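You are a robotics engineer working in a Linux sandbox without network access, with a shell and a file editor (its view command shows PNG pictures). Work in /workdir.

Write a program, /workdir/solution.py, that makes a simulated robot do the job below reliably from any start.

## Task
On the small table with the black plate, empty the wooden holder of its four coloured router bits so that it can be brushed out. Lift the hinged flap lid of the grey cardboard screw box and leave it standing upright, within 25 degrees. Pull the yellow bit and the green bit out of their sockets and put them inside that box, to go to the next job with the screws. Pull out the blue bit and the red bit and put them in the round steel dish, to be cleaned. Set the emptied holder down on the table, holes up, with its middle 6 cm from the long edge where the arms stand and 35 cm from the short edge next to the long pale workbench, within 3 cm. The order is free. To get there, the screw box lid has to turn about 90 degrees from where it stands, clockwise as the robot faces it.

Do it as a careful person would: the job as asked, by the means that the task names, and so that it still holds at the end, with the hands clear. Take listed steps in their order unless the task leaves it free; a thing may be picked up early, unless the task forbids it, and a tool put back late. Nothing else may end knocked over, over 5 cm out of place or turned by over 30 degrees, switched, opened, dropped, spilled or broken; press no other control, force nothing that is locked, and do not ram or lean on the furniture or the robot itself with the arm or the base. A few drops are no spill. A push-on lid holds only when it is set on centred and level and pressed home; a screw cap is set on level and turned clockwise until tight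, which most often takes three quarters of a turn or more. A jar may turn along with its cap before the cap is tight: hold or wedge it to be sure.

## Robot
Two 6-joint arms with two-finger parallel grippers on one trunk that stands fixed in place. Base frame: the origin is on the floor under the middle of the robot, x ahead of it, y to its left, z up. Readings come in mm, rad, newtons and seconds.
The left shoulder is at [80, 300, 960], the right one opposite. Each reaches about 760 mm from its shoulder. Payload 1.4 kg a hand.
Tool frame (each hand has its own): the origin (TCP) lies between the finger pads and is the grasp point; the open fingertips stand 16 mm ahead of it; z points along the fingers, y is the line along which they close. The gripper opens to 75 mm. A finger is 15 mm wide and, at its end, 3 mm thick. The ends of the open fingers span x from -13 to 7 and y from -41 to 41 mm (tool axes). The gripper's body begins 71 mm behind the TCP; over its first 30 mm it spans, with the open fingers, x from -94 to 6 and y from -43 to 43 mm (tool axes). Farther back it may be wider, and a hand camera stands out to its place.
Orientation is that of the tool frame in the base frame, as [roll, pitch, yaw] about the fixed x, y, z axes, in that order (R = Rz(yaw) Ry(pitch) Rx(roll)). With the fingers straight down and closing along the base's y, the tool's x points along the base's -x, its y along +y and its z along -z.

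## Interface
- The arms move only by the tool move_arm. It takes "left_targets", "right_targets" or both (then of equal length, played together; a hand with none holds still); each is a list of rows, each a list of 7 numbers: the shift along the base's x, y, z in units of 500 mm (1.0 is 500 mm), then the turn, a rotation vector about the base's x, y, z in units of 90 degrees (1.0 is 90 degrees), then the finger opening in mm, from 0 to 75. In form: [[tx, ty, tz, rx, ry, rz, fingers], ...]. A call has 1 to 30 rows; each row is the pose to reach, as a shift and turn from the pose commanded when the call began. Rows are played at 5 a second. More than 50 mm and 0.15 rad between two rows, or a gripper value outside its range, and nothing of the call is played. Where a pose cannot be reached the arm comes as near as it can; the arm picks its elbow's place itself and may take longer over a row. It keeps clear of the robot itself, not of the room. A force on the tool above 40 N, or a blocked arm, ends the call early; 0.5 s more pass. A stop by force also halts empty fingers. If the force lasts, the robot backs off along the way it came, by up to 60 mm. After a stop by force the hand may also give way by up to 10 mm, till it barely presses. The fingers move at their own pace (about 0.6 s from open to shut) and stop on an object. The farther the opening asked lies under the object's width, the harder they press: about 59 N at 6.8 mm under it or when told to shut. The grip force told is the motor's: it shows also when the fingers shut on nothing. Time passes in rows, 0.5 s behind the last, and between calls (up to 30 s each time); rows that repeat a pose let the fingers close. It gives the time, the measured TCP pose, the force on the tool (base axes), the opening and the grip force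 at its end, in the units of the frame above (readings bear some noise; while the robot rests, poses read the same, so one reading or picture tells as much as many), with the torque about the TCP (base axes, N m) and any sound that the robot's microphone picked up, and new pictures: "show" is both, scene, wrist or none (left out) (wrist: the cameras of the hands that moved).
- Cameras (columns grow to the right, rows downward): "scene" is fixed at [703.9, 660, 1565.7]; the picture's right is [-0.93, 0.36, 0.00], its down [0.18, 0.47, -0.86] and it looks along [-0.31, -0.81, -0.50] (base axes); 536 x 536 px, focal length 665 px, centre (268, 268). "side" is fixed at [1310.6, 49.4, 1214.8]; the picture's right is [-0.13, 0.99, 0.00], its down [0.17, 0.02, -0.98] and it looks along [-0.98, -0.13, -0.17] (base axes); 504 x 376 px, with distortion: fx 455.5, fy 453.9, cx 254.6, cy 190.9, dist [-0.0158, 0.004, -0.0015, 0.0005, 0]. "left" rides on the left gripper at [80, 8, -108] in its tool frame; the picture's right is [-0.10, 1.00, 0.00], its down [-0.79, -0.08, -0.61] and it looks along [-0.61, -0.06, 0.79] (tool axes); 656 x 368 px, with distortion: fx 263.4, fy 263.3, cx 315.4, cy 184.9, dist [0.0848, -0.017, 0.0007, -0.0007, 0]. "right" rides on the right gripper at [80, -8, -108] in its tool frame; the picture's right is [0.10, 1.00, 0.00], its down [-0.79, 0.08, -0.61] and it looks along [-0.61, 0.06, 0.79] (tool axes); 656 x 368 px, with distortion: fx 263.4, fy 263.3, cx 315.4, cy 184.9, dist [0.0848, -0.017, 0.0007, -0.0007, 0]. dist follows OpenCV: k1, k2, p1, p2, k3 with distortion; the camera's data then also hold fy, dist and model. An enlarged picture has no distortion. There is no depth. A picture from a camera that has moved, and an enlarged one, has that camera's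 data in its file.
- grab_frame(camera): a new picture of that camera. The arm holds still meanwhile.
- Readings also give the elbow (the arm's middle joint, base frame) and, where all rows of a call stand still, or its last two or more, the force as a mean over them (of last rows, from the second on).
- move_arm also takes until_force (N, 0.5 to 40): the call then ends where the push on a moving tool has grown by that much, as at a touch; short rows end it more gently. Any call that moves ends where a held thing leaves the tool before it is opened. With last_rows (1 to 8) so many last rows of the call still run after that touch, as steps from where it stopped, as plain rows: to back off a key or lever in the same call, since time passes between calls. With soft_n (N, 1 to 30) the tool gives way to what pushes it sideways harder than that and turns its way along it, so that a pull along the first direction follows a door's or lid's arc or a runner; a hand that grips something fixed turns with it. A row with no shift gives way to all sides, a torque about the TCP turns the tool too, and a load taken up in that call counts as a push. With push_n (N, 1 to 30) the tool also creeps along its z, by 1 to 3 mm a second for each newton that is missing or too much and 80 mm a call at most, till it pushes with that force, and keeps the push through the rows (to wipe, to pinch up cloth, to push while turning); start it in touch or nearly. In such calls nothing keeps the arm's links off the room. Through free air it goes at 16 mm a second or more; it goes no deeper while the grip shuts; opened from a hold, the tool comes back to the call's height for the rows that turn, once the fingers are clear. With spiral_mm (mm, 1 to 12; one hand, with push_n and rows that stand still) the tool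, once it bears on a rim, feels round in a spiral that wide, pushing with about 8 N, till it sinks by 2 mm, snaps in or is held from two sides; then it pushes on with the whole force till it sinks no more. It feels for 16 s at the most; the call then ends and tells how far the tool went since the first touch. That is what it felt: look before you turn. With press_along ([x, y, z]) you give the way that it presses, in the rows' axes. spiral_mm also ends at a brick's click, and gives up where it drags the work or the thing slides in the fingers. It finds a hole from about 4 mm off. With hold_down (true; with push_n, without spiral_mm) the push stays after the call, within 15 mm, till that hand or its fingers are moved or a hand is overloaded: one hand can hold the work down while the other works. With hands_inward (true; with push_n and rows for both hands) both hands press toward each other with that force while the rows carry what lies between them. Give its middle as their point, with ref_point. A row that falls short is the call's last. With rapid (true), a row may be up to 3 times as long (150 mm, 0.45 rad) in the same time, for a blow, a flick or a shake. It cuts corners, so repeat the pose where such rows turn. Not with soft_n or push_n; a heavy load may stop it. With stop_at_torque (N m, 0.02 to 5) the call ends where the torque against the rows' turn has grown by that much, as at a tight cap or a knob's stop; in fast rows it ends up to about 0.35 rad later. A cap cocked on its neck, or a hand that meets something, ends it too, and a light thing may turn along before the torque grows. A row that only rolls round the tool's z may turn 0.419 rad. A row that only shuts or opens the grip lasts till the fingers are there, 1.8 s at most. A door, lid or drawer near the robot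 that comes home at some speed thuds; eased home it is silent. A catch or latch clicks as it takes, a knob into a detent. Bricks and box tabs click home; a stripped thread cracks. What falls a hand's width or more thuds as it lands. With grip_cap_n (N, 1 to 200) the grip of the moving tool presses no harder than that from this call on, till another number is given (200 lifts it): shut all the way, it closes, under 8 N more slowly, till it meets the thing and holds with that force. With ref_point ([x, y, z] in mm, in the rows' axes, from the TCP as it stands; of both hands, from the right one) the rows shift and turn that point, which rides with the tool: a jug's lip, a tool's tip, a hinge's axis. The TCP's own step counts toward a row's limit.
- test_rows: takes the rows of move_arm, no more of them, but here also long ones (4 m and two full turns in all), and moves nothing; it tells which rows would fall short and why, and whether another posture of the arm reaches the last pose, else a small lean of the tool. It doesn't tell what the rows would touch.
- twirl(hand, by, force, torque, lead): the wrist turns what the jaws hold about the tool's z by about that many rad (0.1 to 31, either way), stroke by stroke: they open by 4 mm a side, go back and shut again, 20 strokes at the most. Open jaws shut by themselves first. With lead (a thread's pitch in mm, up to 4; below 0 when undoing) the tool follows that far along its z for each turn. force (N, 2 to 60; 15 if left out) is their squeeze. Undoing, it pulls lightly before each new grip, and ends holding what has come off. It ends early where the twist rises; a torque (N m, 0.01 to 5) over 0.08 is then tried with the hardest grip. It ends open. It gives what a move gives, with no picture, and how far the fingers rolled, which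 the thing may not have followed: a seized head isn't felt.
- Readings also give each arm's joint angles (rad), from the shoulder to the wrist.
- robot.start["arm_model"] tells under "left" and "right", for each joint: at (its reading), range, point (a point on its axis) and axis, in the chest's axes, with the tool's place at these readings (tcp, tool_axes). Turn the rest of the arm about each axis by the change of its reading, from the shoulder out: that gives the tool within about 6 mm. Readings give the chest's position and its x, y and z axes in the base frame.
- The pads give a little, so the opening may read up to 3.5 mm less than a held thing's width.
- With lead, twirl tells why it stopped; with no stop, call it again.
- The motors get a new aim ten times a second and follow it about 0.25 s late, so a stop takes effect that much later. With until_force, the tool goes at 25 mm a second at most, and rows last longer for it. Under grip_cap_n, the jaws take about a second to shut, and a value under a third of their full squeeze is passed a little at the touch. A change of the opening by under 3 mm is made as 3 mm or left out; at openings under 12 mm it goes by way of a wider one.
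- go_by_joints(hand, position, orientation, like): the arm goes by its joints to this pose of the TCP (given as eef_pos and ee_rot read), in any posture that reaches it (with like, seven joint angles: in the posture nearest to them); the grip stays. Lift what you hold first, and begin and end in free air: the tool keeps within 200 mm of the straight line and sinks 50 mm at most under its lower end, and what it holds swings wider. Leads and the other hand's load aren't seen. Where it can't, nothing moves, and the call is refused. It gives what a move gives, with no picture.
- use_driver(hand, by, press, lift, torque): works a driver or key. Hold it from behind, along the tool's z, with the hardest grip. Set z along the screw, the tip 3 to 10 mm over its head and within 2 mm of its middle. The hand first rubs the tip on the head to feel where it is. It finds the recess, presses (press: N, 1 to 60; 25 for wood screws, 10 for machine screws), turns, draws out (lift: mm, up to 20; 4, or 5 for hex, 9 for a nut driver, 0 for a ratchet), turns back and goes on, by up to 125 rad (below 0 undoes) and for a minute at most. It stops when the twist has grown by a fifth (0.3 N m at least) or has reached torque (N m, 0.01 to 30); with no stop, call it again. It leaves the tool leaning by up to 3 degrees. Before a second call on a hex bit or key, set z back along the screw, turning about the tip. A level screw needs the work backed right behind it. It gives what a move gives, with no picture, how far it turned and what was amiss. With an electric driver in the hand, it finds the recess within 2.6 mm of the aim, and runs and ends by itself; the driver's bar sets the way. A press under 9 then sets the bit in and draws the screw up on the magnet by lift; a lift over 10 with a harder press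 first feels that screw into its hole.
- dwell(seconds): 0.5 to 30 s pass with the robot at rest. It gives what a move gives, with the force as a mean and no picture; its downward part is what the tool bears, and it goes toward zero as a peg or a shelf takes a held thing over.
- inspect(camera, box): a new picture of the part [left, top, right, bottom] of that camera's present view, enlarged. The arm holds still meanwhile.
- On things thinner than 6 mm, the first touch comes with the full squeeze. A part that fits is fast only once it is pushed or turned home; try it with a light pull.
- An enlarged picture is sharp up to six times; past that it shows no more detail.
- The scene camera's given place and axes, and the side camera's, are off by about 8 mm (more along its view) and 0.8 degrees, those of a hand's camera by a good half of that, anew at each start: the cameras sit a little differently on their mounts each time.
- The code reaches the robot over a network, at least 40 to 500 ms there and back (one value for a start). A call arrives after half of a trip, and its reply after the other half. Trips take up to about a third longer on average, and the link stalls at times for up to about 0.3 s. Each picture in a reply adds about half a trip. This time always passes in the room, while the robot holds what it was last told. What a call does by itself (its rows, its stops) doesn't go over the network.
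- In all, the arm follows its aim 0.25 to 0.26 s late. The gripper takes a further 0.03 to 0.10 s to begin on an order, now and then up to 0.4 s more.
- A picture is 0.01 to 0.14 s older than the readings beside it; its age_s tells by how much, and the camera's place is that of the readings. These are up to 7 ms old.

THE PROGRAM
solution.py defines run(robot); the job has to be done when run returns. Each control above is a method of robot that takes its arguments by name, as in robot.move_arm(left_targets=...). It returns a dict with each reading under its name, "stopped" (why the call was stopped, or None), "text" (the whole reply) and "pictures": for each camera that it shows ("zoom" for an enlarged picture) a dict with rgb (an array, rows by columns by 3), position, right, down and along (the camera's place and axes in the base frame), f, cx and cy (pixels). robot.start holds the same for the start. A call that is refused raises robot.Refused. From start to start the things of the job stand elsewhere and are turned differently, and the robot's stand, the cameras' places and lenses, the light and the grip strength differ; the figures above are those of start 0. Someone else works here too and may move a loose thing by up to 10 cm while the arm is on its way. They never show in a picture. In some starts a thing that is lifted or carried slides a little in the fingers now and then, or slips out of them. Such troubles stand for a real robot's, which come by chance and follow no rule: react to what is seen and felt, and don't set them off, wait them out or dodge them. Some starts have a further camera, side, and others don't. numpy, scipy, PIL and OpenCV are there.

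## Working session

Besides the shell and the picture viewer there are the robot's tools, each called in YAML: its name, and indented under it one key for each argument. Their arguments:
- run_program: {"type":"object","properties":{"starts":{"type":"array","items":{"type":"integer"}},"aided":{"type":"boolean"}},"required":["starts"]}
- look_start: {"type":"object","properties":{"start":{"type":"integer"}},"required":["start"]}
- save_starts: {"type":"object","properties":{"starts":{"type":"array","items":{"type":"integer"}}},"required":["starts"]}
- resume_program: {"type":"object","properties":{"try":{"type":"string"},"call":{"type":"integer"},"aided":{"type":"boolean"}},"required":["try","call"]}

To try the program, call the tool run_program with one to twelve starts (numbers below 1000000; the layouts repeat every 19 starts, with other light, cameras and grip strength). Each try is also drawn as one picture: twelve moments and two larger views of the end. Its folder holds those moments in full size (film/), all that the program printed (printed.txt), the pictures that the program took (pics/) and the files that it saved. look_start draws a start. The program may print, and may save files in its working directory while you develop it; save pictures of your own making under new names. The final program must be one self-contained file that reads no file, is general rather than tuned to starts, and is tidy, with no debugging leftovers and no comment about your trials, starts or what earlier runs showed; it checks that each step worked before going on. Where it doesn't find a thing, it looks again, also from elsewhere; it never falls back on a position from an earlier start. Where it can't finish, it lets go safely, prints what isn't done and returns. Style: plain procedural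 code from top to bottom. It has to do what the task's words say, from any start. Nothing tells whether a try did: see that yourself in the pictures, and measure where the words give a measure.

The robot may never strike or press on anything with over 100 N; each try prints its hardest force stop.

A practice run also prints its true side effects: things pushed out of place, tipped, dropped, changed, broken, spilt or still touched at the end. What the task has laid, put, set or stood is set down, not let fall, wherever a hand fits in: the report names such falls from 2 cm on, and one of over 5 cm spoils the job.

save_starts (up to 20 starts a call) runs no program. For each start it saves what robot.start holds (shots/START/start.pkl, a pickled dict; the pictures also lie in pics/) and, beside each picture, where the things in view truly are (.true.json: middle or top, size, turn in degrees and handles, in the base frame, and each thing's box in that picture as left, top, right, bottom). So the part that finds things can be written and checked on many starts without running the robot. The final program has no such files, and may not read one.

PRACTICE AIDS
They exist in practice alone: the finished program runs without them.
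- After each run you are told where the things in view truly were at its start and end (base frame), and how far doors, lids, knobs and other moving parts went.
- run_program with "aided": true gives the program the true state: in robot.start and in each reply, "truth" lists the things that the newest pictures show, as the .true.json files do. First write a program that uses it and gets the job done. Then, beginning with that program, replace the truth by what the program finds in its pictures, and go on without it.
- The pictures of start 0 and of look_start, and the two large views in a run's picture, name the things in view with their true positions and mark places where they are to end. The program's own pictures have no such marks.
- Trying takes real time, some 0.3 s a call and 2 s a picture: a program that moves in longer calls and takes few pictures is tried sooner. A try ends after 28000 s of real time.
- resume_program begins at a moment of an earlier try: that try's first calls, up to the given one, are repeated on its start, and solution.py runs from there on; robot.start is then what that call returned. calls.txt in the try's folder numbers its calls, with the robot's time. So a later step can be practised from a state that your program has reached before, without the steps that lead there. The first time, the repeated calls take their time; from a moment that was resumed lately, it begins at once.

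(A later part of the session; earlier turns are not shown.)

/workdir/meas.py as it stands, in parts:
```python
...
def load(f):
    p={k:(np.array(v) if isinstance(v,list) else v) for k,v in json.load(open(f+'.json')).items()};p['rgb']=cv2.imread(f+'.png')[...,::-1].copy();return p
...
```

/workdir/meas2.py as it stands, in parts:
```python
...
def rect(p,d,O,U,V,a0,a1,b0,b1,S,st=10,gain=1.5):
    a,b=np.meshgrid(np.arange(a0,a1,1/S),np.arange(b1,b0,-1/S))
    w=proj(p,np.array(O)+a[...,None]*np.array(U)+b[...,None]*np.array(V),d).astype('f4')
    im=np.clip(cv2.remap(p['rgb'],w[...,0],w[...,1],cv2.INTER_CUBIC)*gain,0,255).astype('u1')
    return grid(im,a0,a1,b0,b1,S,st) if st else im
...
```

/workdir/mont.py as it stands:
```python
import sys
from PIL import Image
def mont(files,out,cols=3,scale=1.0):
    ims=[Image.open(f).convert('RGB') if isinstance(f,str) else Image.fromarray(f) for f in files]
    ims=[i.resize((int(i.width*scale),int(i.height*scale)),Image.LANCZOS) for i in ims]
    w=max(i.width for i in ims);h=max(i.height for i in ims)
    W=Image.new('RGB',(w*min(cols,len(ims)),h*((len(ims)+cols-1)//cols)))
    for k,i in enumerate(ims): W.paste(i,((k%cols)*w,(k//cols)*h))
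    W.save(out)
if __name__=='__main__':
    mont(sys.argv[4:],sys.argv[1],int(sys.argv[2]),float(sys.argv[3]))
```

```bash
cd /workdir; cat runs/004_start3/log.txt; echo; cut -c1-90 runs/004_start28/log.txt; ls runs/004_start3/pics | tr '\n' ' '
```

```text
 t 1.3 dp [-1.5 -0.6 -5.2] qerr [-1.  7. 14. -6. -0. -1.] dq [   0.  -39. -304.  343.    0.    0.] F [-1.7, 0.3, -1.3] 
arr t 3.5 dp [-2.3 -2.   2.3] qerr [-5. -8.  2.  9. -4. -0.] dq [ 431.  130. -271. -300.    7.    4.] F [-6.8, -3.5, -4.0] 
dwell t 5.6 dp [-2.3 -1.3  2.4] qerr [-3. -8.  2.  9. -4. -0.] dq [0. 0. 0. 0. 0. 0.] F [-5.7, -2.7, -1.1] 
dwell t 7.5 dp [-2.2 -1.3  2.4] qerr [-3. -8.  2.  9. -4. -0.] dq [0. 0. 0. 0. 0. 0.] F [-4.8, -3.0, -2.6] 
ax0 +2 t 8.7 dp [-1.4 -1.   2.6] qerr [-3. -7.  2.  3. -4.  2.] dq [ -2.   9. -15.   5.  -1.  -2.] F [-10.4, -4.0, -4.7] 
ax0 +2 t 10.0 dp [-0.8  0.4  2.5] qerr [-1. -8.  3. -2. -3.  3.] dq [ -2.  10. -15.   6.  -1.  -2.] F [-5.1, -2.4, -3.1] 
ax0 +2 t 11.2 dp [-0.5  0.9  2.5] qerr [ 1. -7.  6. -6. -2.  3.] dq [ -2.  10. -15.   6.  -1.  -2.] F [-6.0, -2.3, -4.1] 
ax0 +2 t 12.4 dp [-0.3  0.9  2. ] qerr [ 2. -9.  8. -8. -2.  4.] dq [ -2.  10. -16.   6.  -1.  -2.] F [-6.5, -2.3, -2.7] 
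ax0 -2 t 13.5 dp [1.7 0.9 2.3] qerr [-0.  0. -8. -2. -2.  2.] dq [  2. -10.  16.  -6.   1.   2.] F [0.2, 0.6, 0.8] 
ax0 -2 t 14.6 dp [ 0.5  0.7 -2.8] qerr [-1. 10. -6.  4. -2.  0.] dq [  2. -10.  15.  -6.   1.   2.] F [3.7, 2.4, 3.1] 
ax0 -2 t 15.8 dp [ 0.   0.  -5.6] qerr [-1. 15. -7.  7. -3. -1.] dq [  2. -10.  15.  -6.   1.   2.] F [7.6, 4.3, 3.5] 
ax0 -2 t 16.9 dp [-0.1  0.2 -6.2] qerr [-1. 15. -3.  6. -4. -3.] dq [ 2. -9. 15. -5.  1.  2.] F [10.7, 4.3, 3.2] 
ax0 -10 t 18.0 dp [-0.3 -1.6 -4.4] qerr [-5. 11. -3.  7. -8. -7.] dq [ 10. -45.  70. -24.   4.   9.] F [7.5, 2.5, 2.4] 
ax0 +10 t 19.1 dp [-2.  -0.2  3.3] qerr [ -1. -18.  18. -10.  -5.  -0.] dq [-10.  45. -70.  24.  -4.  -9.] F [-10.8, -4.0, -5.9] 
ax1 +2 t 20.3 dp [-0.8 -0.2  2. ] qerr [ -2. -10.  11.  -6.  -6.  -2.] dq [ 4.  4. -7.  2.  2.  4.] F [-5.5, -2.1, -2.6] 
ax1 +2 t 21.4 dp [-0.5 -1.4  1.7] qerr [ -4. -12.  12.  -8.  -7.  -5.] dq [ 4.  4. -7.  2.  2.  4.] F [-6.6, -3.2, -4.1] 
ax1 +2 t 22.6 dp [-0.3 -1.3  2.5] qerr [ -4. -10.   7.  -4.  -9.  -6.] dq [ 4.  4. -7.  3.  2.  4.] F [-9.2, -5.0, -4.3] 
ax1 +2 t 23.7 dp [-0.3 -1.8  2.6] qerr [ -7. -14.  11.  -7. -11.  -8.] dq [ 4.  4. -7.  3.  2.  4.] F [-5.6, -2.8, -3.6] 
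ax1 -2 t 24.9 dp [-0.1 -0.2  2.7] qerr [-3. -9.  3. -4. -9. -4.] dq [-4. -4.  7. -3. -2. -4.] F [-3.6, -1.4, -1.2] 
ax1 -2 t 26.1 dp [0.3 0.6 3. ] qerr [ 0. -5. -4. -1. -7. -2.] dq [-4. -4.  7. -3. -2. -4.] F [-0.7, 1.1, 0.4] 
ax1 -2 t 27.1 dp [0.8 2.  2.4] qerr [ 0. -0. -8.  1. -6.  1.] dq [-4. -4.  7. -2. -2. -4.] F [1.6, 0.6, 1.9] 
ax1 -2 t 28.3 dp [-0.5  1.5 -0.7] qerr [ 2.  4. -5.  4. -4.  3.] dq [-4. -4.  7. -2. -2. -4.] F [2.3, 1.6, 2.8] 
ax1 -10 t 29.4 dp [-0.3  0.1 -7.3] qerr [ 1. 17. -3.  6.  2.  2.] dq [-21. -20.  32. -11.  -9. -19.] F [3.7, 1.5, 1.6] 
ax1 +10 t 30.6 dp [ 0.1 -3.1 -2.6] qerr [-8. -1. 11. -3. -5. -7.] dq [ 21.  20. -32.  11.   9.  19.] F [-3.2, -1.6, -2.9] 
ax2 +2 t 31.8 dp [ 0.2 -1.4 -0.7] qerr [-5. -3.  9. -6. -5. -7.] dq [  0.   2. -12.   9.   0.   0.] F [-3.5, -2.1, -2.3] 
ax2 +2 t 32.9 dp [ 0.1 -1.3 -0.5] qerr [-5. -6. 11. -8. -5. -7.] dq [  0.   2. -12.   9.   0.   0.] F [-3.9, -2.6, -2.9] 
ax2 +2 t 34.0 dp [ 0.4 -1.2  1.1] qerr [-5. -8.  8. -7. -5. -7.] dq [  0.   2. -12.  10.   0.   0.] F [-8.0, -3.6, -5.2] 
ax2 +2 t 35.1 dp [ 0.3 -1.2  1.6] qerr [ -5. -11.  11.  -9.  -5.  -7.] dq [  0.   3. -12.  10.   0.   0.] F [-5.1, -3.1, -2.4] 
ax2 -2 t 36.4 dp [ 0.4 -1.3  3.4] qerr [-5. -6. -1.  0. -5. -7.] dq [  0.  -3.  12. -10.   0.   0.] F [-2.2, -1.1, -0.8] 
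ax2 -2 t 37.5 dp [ 0.  -1.   4.3] qerr [-3. -4. -9.  8. -5. -5.] dq [  0.  -2.  12. -10.   0.   0.] F [2.0, -0.2, 2.4] 
ax2 -2 t 38.6 dp [-0.7 -1.   2.5] qerr [-3. -1. -7.  8. -5. -5.] dq [ 0. -2. 12. -9.  0.  0.] F [2.1, 0.0, 1.9] 
ax2 -2 t 39.7 dp [-0.1 -0.5  2.7] qerr [ -3.   1. -12.  11.  -5.  -5.] dq [ 0. -2. 12. -9.  0.  0.] F [1.1, -0.5, 2.6] 
ax2 -10 t 40.9 dp [-1.1 -1.  -4.3] qerr [-3. 10. -2.  9. -5. -5.] dq [  0.  -9.  55. -45.   0.   0.] F [3.2, 0.4, 1.1] 
ax2 +10 t 42.0 dp [ 0.  -0.7 -3. ] qerr [-3.  1. 11. -6. -5. -5.] dq [  0.   9. -55.  45.   0.   0.] F [-3.4, -2.3, -2.6] 
grip t 44.1 dp [-0.4 -1.1 -1.2] qerr [-3.  1.  2.  2. -4. -5.] dq [0. 0. 0. 0. 0. 0.] F [-3.0, -1.6, -1.5] 
grip t 46.3 dp [-0.4 -0.7  0. ] qerr [-1.  1. -1.  4. -4. -5.] dq [0. 0. 0. 0. 0. 0.] F [-2.8, -1.9, -1.6] 
grip t 48.4 dp [-0.4 -0.8  0.1] qerr [-1.  1. -1.  4. -4. -5.] dq [0. 0. 0. 0. 0. 0.] F [-0.2, -0.9, -0.1] 
pose t 50.6 dp [ 0.4  2.  -4.7] qerr [ 4.  9.  5. -5. -2. -0.] dq [ -11. -233.  -15.  349.    0.   -0.] F [-1.0, 0.2, -2.3] 

 t 1.2 dp [-1.2  0.8 -3.5] qerr [ 3.  7.  9. -4. -0.  1.] dq [   0.  -73. -287.  359.    0
arr t 3.3 dp [-3.5 -0.9  3.4] qerr [ -2. -13.   5.   9.  -4.   3.] dq [ 192.  584. -880. -
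dwell t 4.9 dp [-3.5 -0.8  3.5] qerr [ -2. -13.   5.   9.  -4.   3.] dq [0. 0. 0. 0. 0. 0.
dwell t 6.6 dp [-3.4 -0.7  3.6] qerr [ -2. -13.   5.   9.  -4.   3.] dq [0. 0. 0. 0. 0. 0.
ax0 +2 t 7.4 dp [-1.6  0.1  4.2] qerr [-1. -8. -3.  6. -3.  4.] dq [ -1.  12. -20.   8.  -
ax0 +2 t 8.2 dp [-1.2 -0.2  4.3] qerr [-0. -9. -2.  5. -3.  5.] dq [ -1.  12. -20.   8.  -
ax0 +2 t 9.1 dp [-0.8  0.3  3.1] qerr [  1. -10.   3.   1.  -3.   4.] dq [ -1.  13. -21.  
ax0 +2 t 9.9 dp [-0.6  0.2  4.2] qerr [-0. -5. -8.  7. -2.  5.] dq [ -1.  13. -22.   9.  -
ax0 -2 t 10.7 dp [1.1 0.2 3.7] qerr [ -1.   8. -27.  16.  -3.   4.] dq [  1. -13.  22.  -9
ax0 -2 t 11.6 dp [ 0.1  0.  -4.6] qerr [ -0.  21. -21.  19.  -3.   4.] dq [  1. -13.  21. 
ax0 -2 t 12.4 dp [-0.4 -0.1 -5.7] qerr [ -1.  22. -17.  17.  -3.   3.] dq [  1. -12.  20. 
ax0 -2 t 13.3 dp [-0.7 -1.5 -5.9] qerr [ -4.  18. -12.  14.  -4.   2.] dq [  1. -12.  20. 
ax0 -10 t 14.2 dp [-0.4 -1.7 -4.7] qerr [ -5.  17. -12.  14.  -4.  -1.] dq [  4. -56.  91.
ax0 +10 t 15.0 dp [-0.7 -0.7  5.2] qerr [ -2. -18.  14.  -9.  -2.   2.] dq [ -4.  56. -91.
ax1 +2 t 15.9 dp [ 0.  -1.3  2.8] qerr [-3. -9.  4. -3. -4. -1.] dq [ 4.  2. -4.  2.  2.  
ax1 +2 t 16.7 dp [ 0.5 -2.6  2.9] qerr [-7. -6. -1. -1. -6. -5.] dq [ 4.  2. -4.  2.  2.  
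ax1 +2 t 17.5 dp [ 0.2 -2.   3.2] qerr [-7. -8.  3. -3. -5. -5.] dq [ 4.  2. -4.  2.  2.  
ax1 +2 t 18.4 dp [ 0.4 -2.2  3.1] qerr [-7. -6. -1.  1. -7. -5.] dq [ 4.  3. -4.  2.  2.  
ax1 -2 t 19.2 dp [ 0.6 -1.4  3.4] qerr [-5. -3. -6.  2. -7. -3.] dq [-4. -3.  4. -2. -2. -
ax1 -2 t 20.0 dp [0.6 0.1 3.5] qerr [ -2.  -1. -10.   4.  -6.   1.] dq [-4. -2.  4. -2. -2
ax1 -2 t 20.9 dp [0.7 1.  3.2] qerr [  1.   1. -14.   6.  -4.   3.] dq [-4. -2.  4. -2. -2
ax1 -2 t 21.7 dp [0.9 2.2 3.3] qerr [  3.   4. -18.   7.  -2.   5.] dq [-4. -2.  4. -2. -2
ax1 -10 t 22.5 dp [ 0.   0.5 -3.6] qerr [  2.  15. -14.  12.   3.   3.] dq [-22. -11.  18.
ax1 +10 t 23.3 dp [-1.1 -2.6 -3.2] qerr [-6.  4.  3.  5. -4. -2.] dq [ 22.  11. -18.   7. 
ax2 +2 t 24.2 dp [-0.3 -2.5 -1.3] qerr [-6. -0.  3.  1. -4. -3.] dq [  0.   3. -14.  10.  
ax2 +2 t 25.0 dp [ 0.7 -2.1  2.9] qerr [-6. -3. -5.  0. -4. -2.] dq [  0.   3. -14.  11.  
ax2 +2 t 25.8 dp [ 0.2 -2.4  2.1] qerr [-6. -7.  3. -2. -4. -2.] dq [  0.   4. -14.  11.  
ax2 +2 t 26.7 dp [-0.1 -2.3  4.3] qerr [ -6. -11.   1.  -2.  -4.  -2.] dq [  0.   4. -15. 
ax2 -2 t 27.5 dp [ 0.1 -2.1  5.2] qerr [ -6.  -7. -10.   7.  -4.  -2.] dq [  0.  -4.  15. 
ax2 -2 t 28.3 dp [-0.5 -2.3  2.5] qerr [-6. -1. -9. 11. -4. -3.] dq [  0.  -4.  14. -11.  
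ax2 -2 t 29.1 dp [-1.3 -2.1 -2.5] qerr [-6.  3.  3.  6. -4. -2.] dq [  0.  -3.  14. -11.  
ax2 -2 t 30.0 dp [-0.8 -1.5 -1.9] qerr [-4.  6. -5. 11. -4. -2.] dq [  0.  -3.  14. -10.  
ax2 -10 t 30.8 dp [ 0.5 -1.5 -4.8] qerr [ -4.  18. -14.  14.  -4.  -2.] dq [  0. -14.  64.
ax2 +10 t 31.6 dp [ 0.1 -1.3 -4. ] qerr [-4.  4.  9. -7. -4. -2.] dq [  0.  14. -64.  50. 
grip t 33.3 dp [ 0.4 -1.3 -3.8] qerr [-4.  4.  7. -7. -5. -2.] dq [0. 0. 0. 0. 0. 0.] F [4
grip t 35.0 dp [ 0.3 -1.3 -3.7] qerr [-4.  4.  9. -7. -4. -2.] dq [0. 0. 0. 0. 0. 0.] F [0
grip t 36.5 dp [ 0.5 -1.5 -3.7] qerr [-6.  4.  9. -7. -5. -2.] dq [0. 0. 0. 0. 0. 0.] F [5
pose t 38.4 dp [ 2.2  0.1 -1.8] qerr [ -3.   0.   9. -13.  -4.  -0.] dq [ 220. -327.  136.
000_left.json 000_left.png 000_right.json 000_right.png 000_scene.json 000_scene.png 000_side.json 000_side.png 002_right.json 002_right.png 042_right.json 042_right.png 043_right.json 043_right.png 045_right.json 045_right.png 046_right.json 046_right.png 
```

```bash
cd /workdir; cat > ov.py <<'E'
from meas import *
from mont import mont
def projd(p,X,d=np.zeros(6)):
    M=np.array([p['right'],p['down'],p['along']])@Rot.from_rotvec(d[:3]).as_matrix()
    c=(np.asarray(X,float)-p['position']-d[3:])@M.T
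    x=c[...,:2]/c[...,2:];r2=(x*x).sum(-1,keepdims=True);k=p.get('dist',np.zeros(5))
    return np.array([p['cx'],p['cy']])+p['f']*x*(1+k[0]*r2+k[1]*r2*r2),(c[...,2]>10)&(r2[...,0]<2.5)
def boxe(C,yaw,h):
    R=Rot.from_euler('z',yaw,degrees=True).as_matrix();E=[]
    for a in range(3):
        for s in(-1,1):
            for t in(-1,1):
                v=np.zeros((60,3));v[:,a]=np.linspace(-1,1,60);v[:,(a+1)%3]=s;v[:,(a+2)%3]=t;E.append((v*h)@R.T+C)
    return np.concatenate(E)
ims=[]
for run,h,b,yb,dish,tb in(('004_start3',(489,-105,895),(628,-195,912),64,(564,124),(360,-250)),('004_start28',(539,-205,895),(741,-276,912),-112,(615,-37),(410,-350))):
  import glob
  fs=sorted(glob.glob(f'runs/{run}/pics/*_right.png'))
  for f in (fs[1],fs[3],fs[-1]):
    p=load(f[:-4]);t=np.linspace(0,6.28,200)
    X=np.r_[boxe(h,0,[22,70,15]),boxe(b,yb,[40.5,57.5,32]),np.c_[dish[0]+70*np.cos(t),dish[1]+70*np.sin(t),0*t+921],boxe((tb[0]+220,tb[1]+350,880),0,[220,350,0])]
    uv,ok=projd(p,X);im=p['rgb'].copy()
    for u in uv[ok]: cv2.circle(im,(int(u[0]),int(u[1])),1,(0,255,255),-1)
    ims.append(im)
mont(ims,'pics/a.png',3)
E
python3 ov.py
```

```text
(no output)
```

View /workdir/pics/a.png

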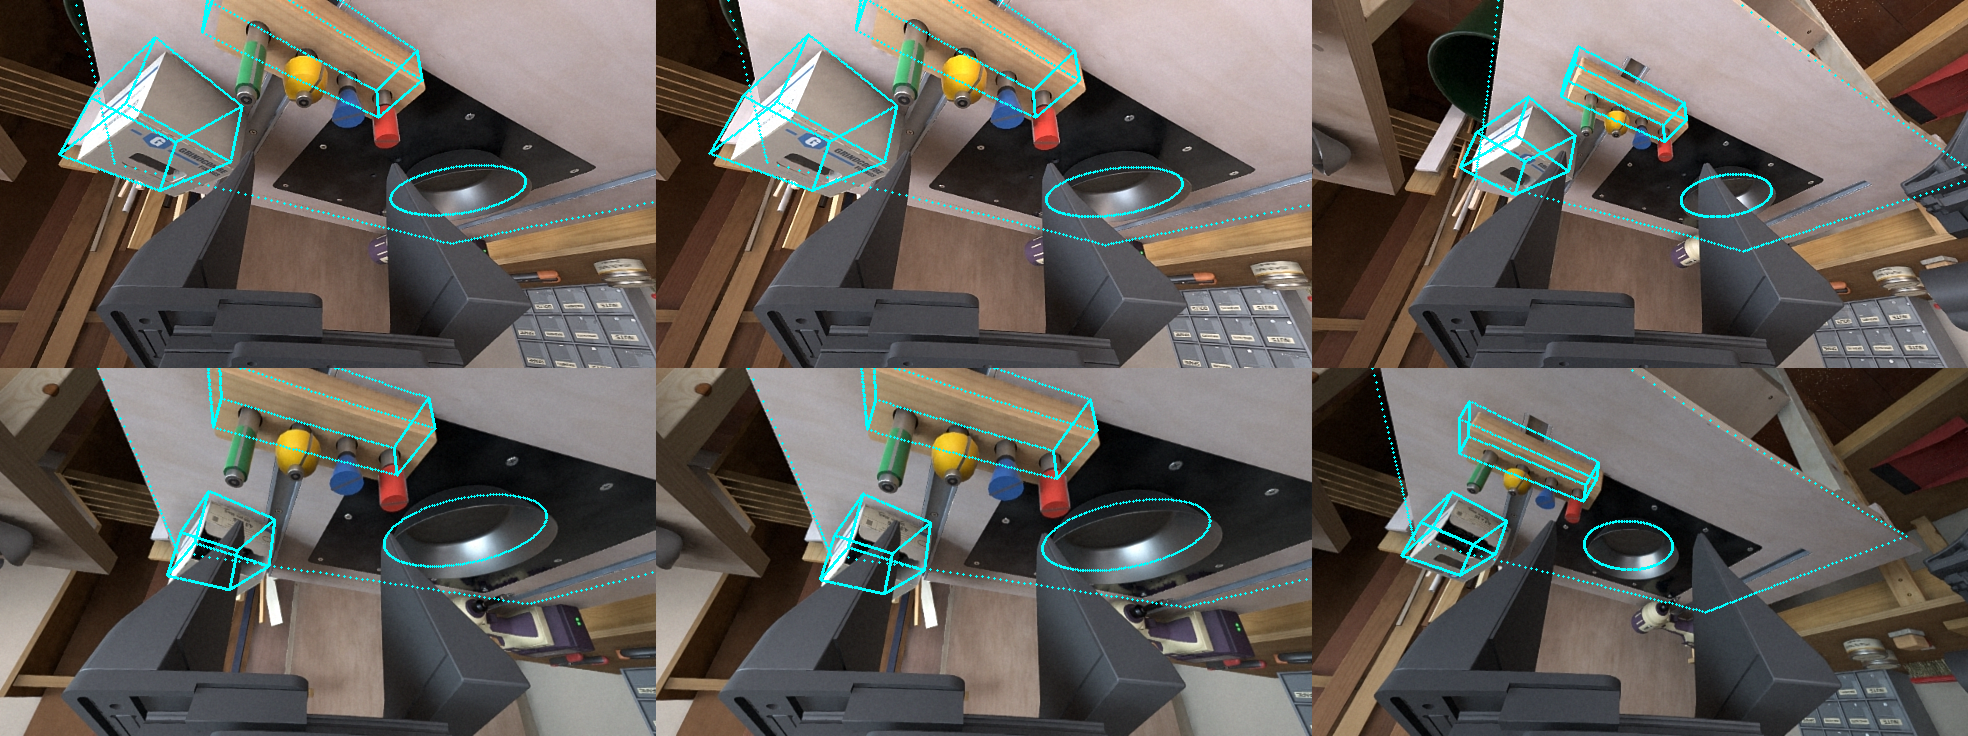

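```bash
cd /workdir; cat > meas3.py <<'E'
from meas2 import *
ims=[]
for s in (4,5):
    p=load(f'shots/{s}/pics/000_scene')
    # screws
    X=np.array([[488,100+y,880] for y in(-144,-48,48,144)]+[[712,100+y,880] for y in(-144,-48,48,144)]+[[600,-44,880],[600,244,880]],float)
    S=1.5;im=rect(p,np.zeros(6),[360,-250,880],[0,-1,0],[1,0,0],-740,40,-40,480,1.25,50,1.2)
    ims.append(im)
mont(ims,'pics/a.png',2)
E
python3 meas3.py
```

```text
(no output)
```

View /workdir/pics/a.png

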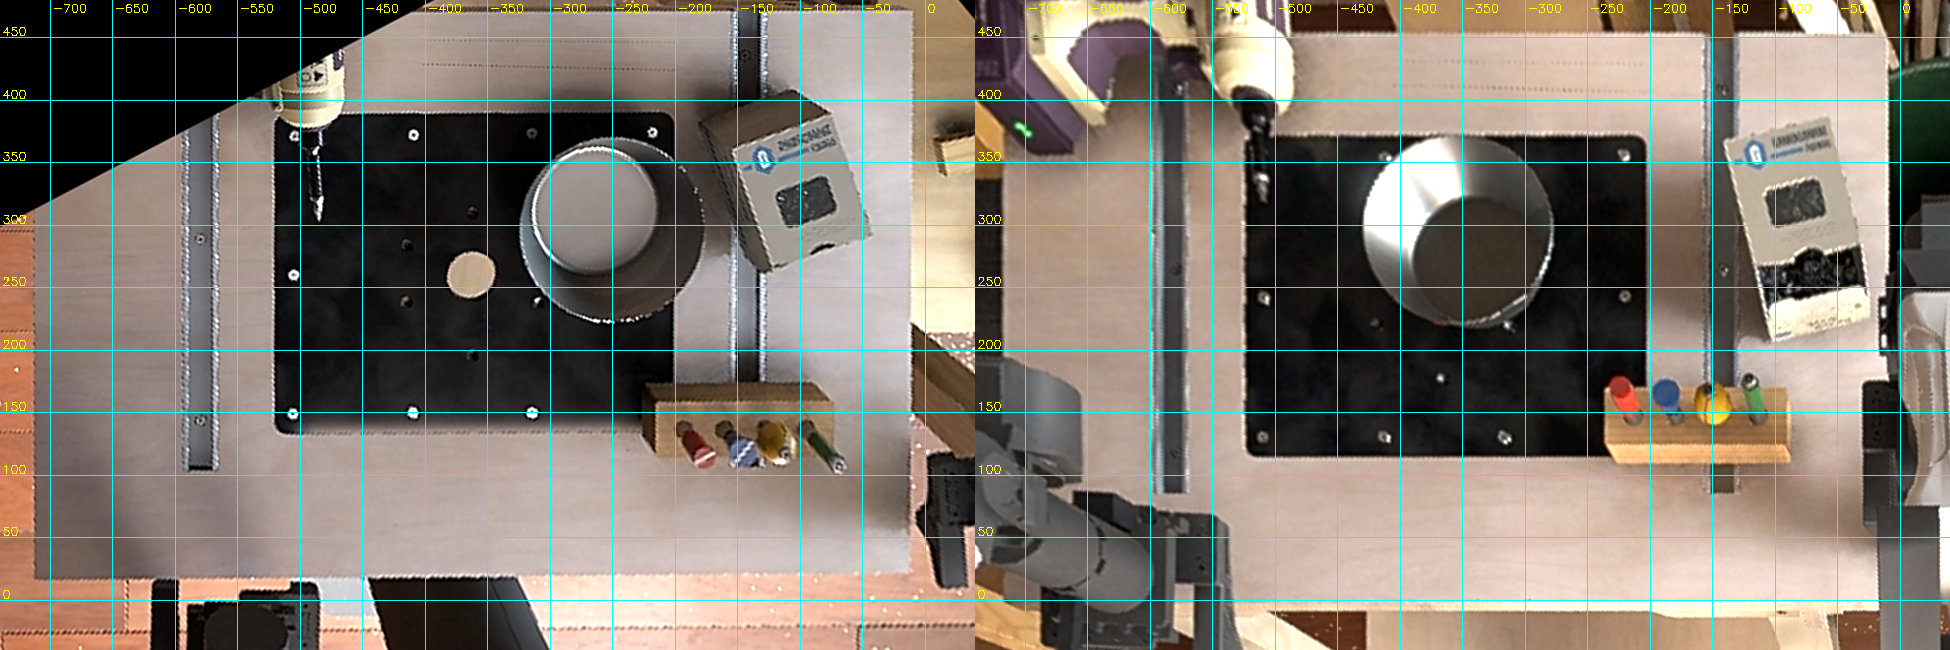

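```bash
cd /workdir; cat > fing.py <<'E'
import pickle,numpy as np,cv2
from scipy.spatial.transform import Rotation as Rot
from ov import projd
from mont import mont
out=pickle.load(open('runs/002_start2/out.pkl','rb')) if 0 else pickle.load(open('runs/003_start2/out.pkl','rb'))
ims=[]
for o in (out[0],out[3]):
    p=o['pictures']['right'];P=np.array(o['right_eef_pos']);R=Rot.from_euler('xyz',o['right_ee_rot']).as_matrix();g=o['right_finger_gap']
    print((p['position']-P)@R,np.array([p['right'],p['down'],p['along']])@R)
    im=(255*(p['rgb']/255.)**0.6).astype('u1');S=3
    im=cv2.resize(im,None,fx=S,fy=S,interpolation=cv2.INTER_CUBIC)
    for s in(-1,1):
        for L in ([(6.5,0,16),(6.5,0,-20),(6.5,3.5,-63)],[(6.5,2,16),(6.5,7,-13),(6.5,25.5,-55),(6.5,25.5,-70)],[(6.5,0,16),(-4.5,0,16),(-29.5,0,-13),(-44.5,.5,-27),(-64.5,1.5,-42),(-94.5,2.5,-53)]):
            L=np.array(L,float);L[:,1]=s*(L[:,1]+g/2)
            X=np.concatenate([np.linspace(a,b,12) for a,b in zip(L,L[1:])])
            uv,ok=projd(p,X@R.T+P)
            for u in uv: cv2.circle(im,(int((u[0]+.0)*S),int((u[1]+.0)*S)),1,(255,0,0),-1)
    ims.append(im[120*S:,40*S:570*S])
mont(ims,'pics/a.png',1)
E
sed -i 's/^ims=\[\]/if __name__!="__main__": raise_=0\nims=[]/' ov.py; python3 fing.py
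```

```text
[  80.24   -7.2  -107.08] [[ 0.1   1.   -0.  ]
 [-0.79  0.08 -0.61]
 [-0.61  0.06  0.79]]
[  80.51   -7.09 -106.63] [[ 0.1   1.    0.  ]
 [-0.79  0.08 -0.61]
 [-0.61  0.06  0.79]]
```

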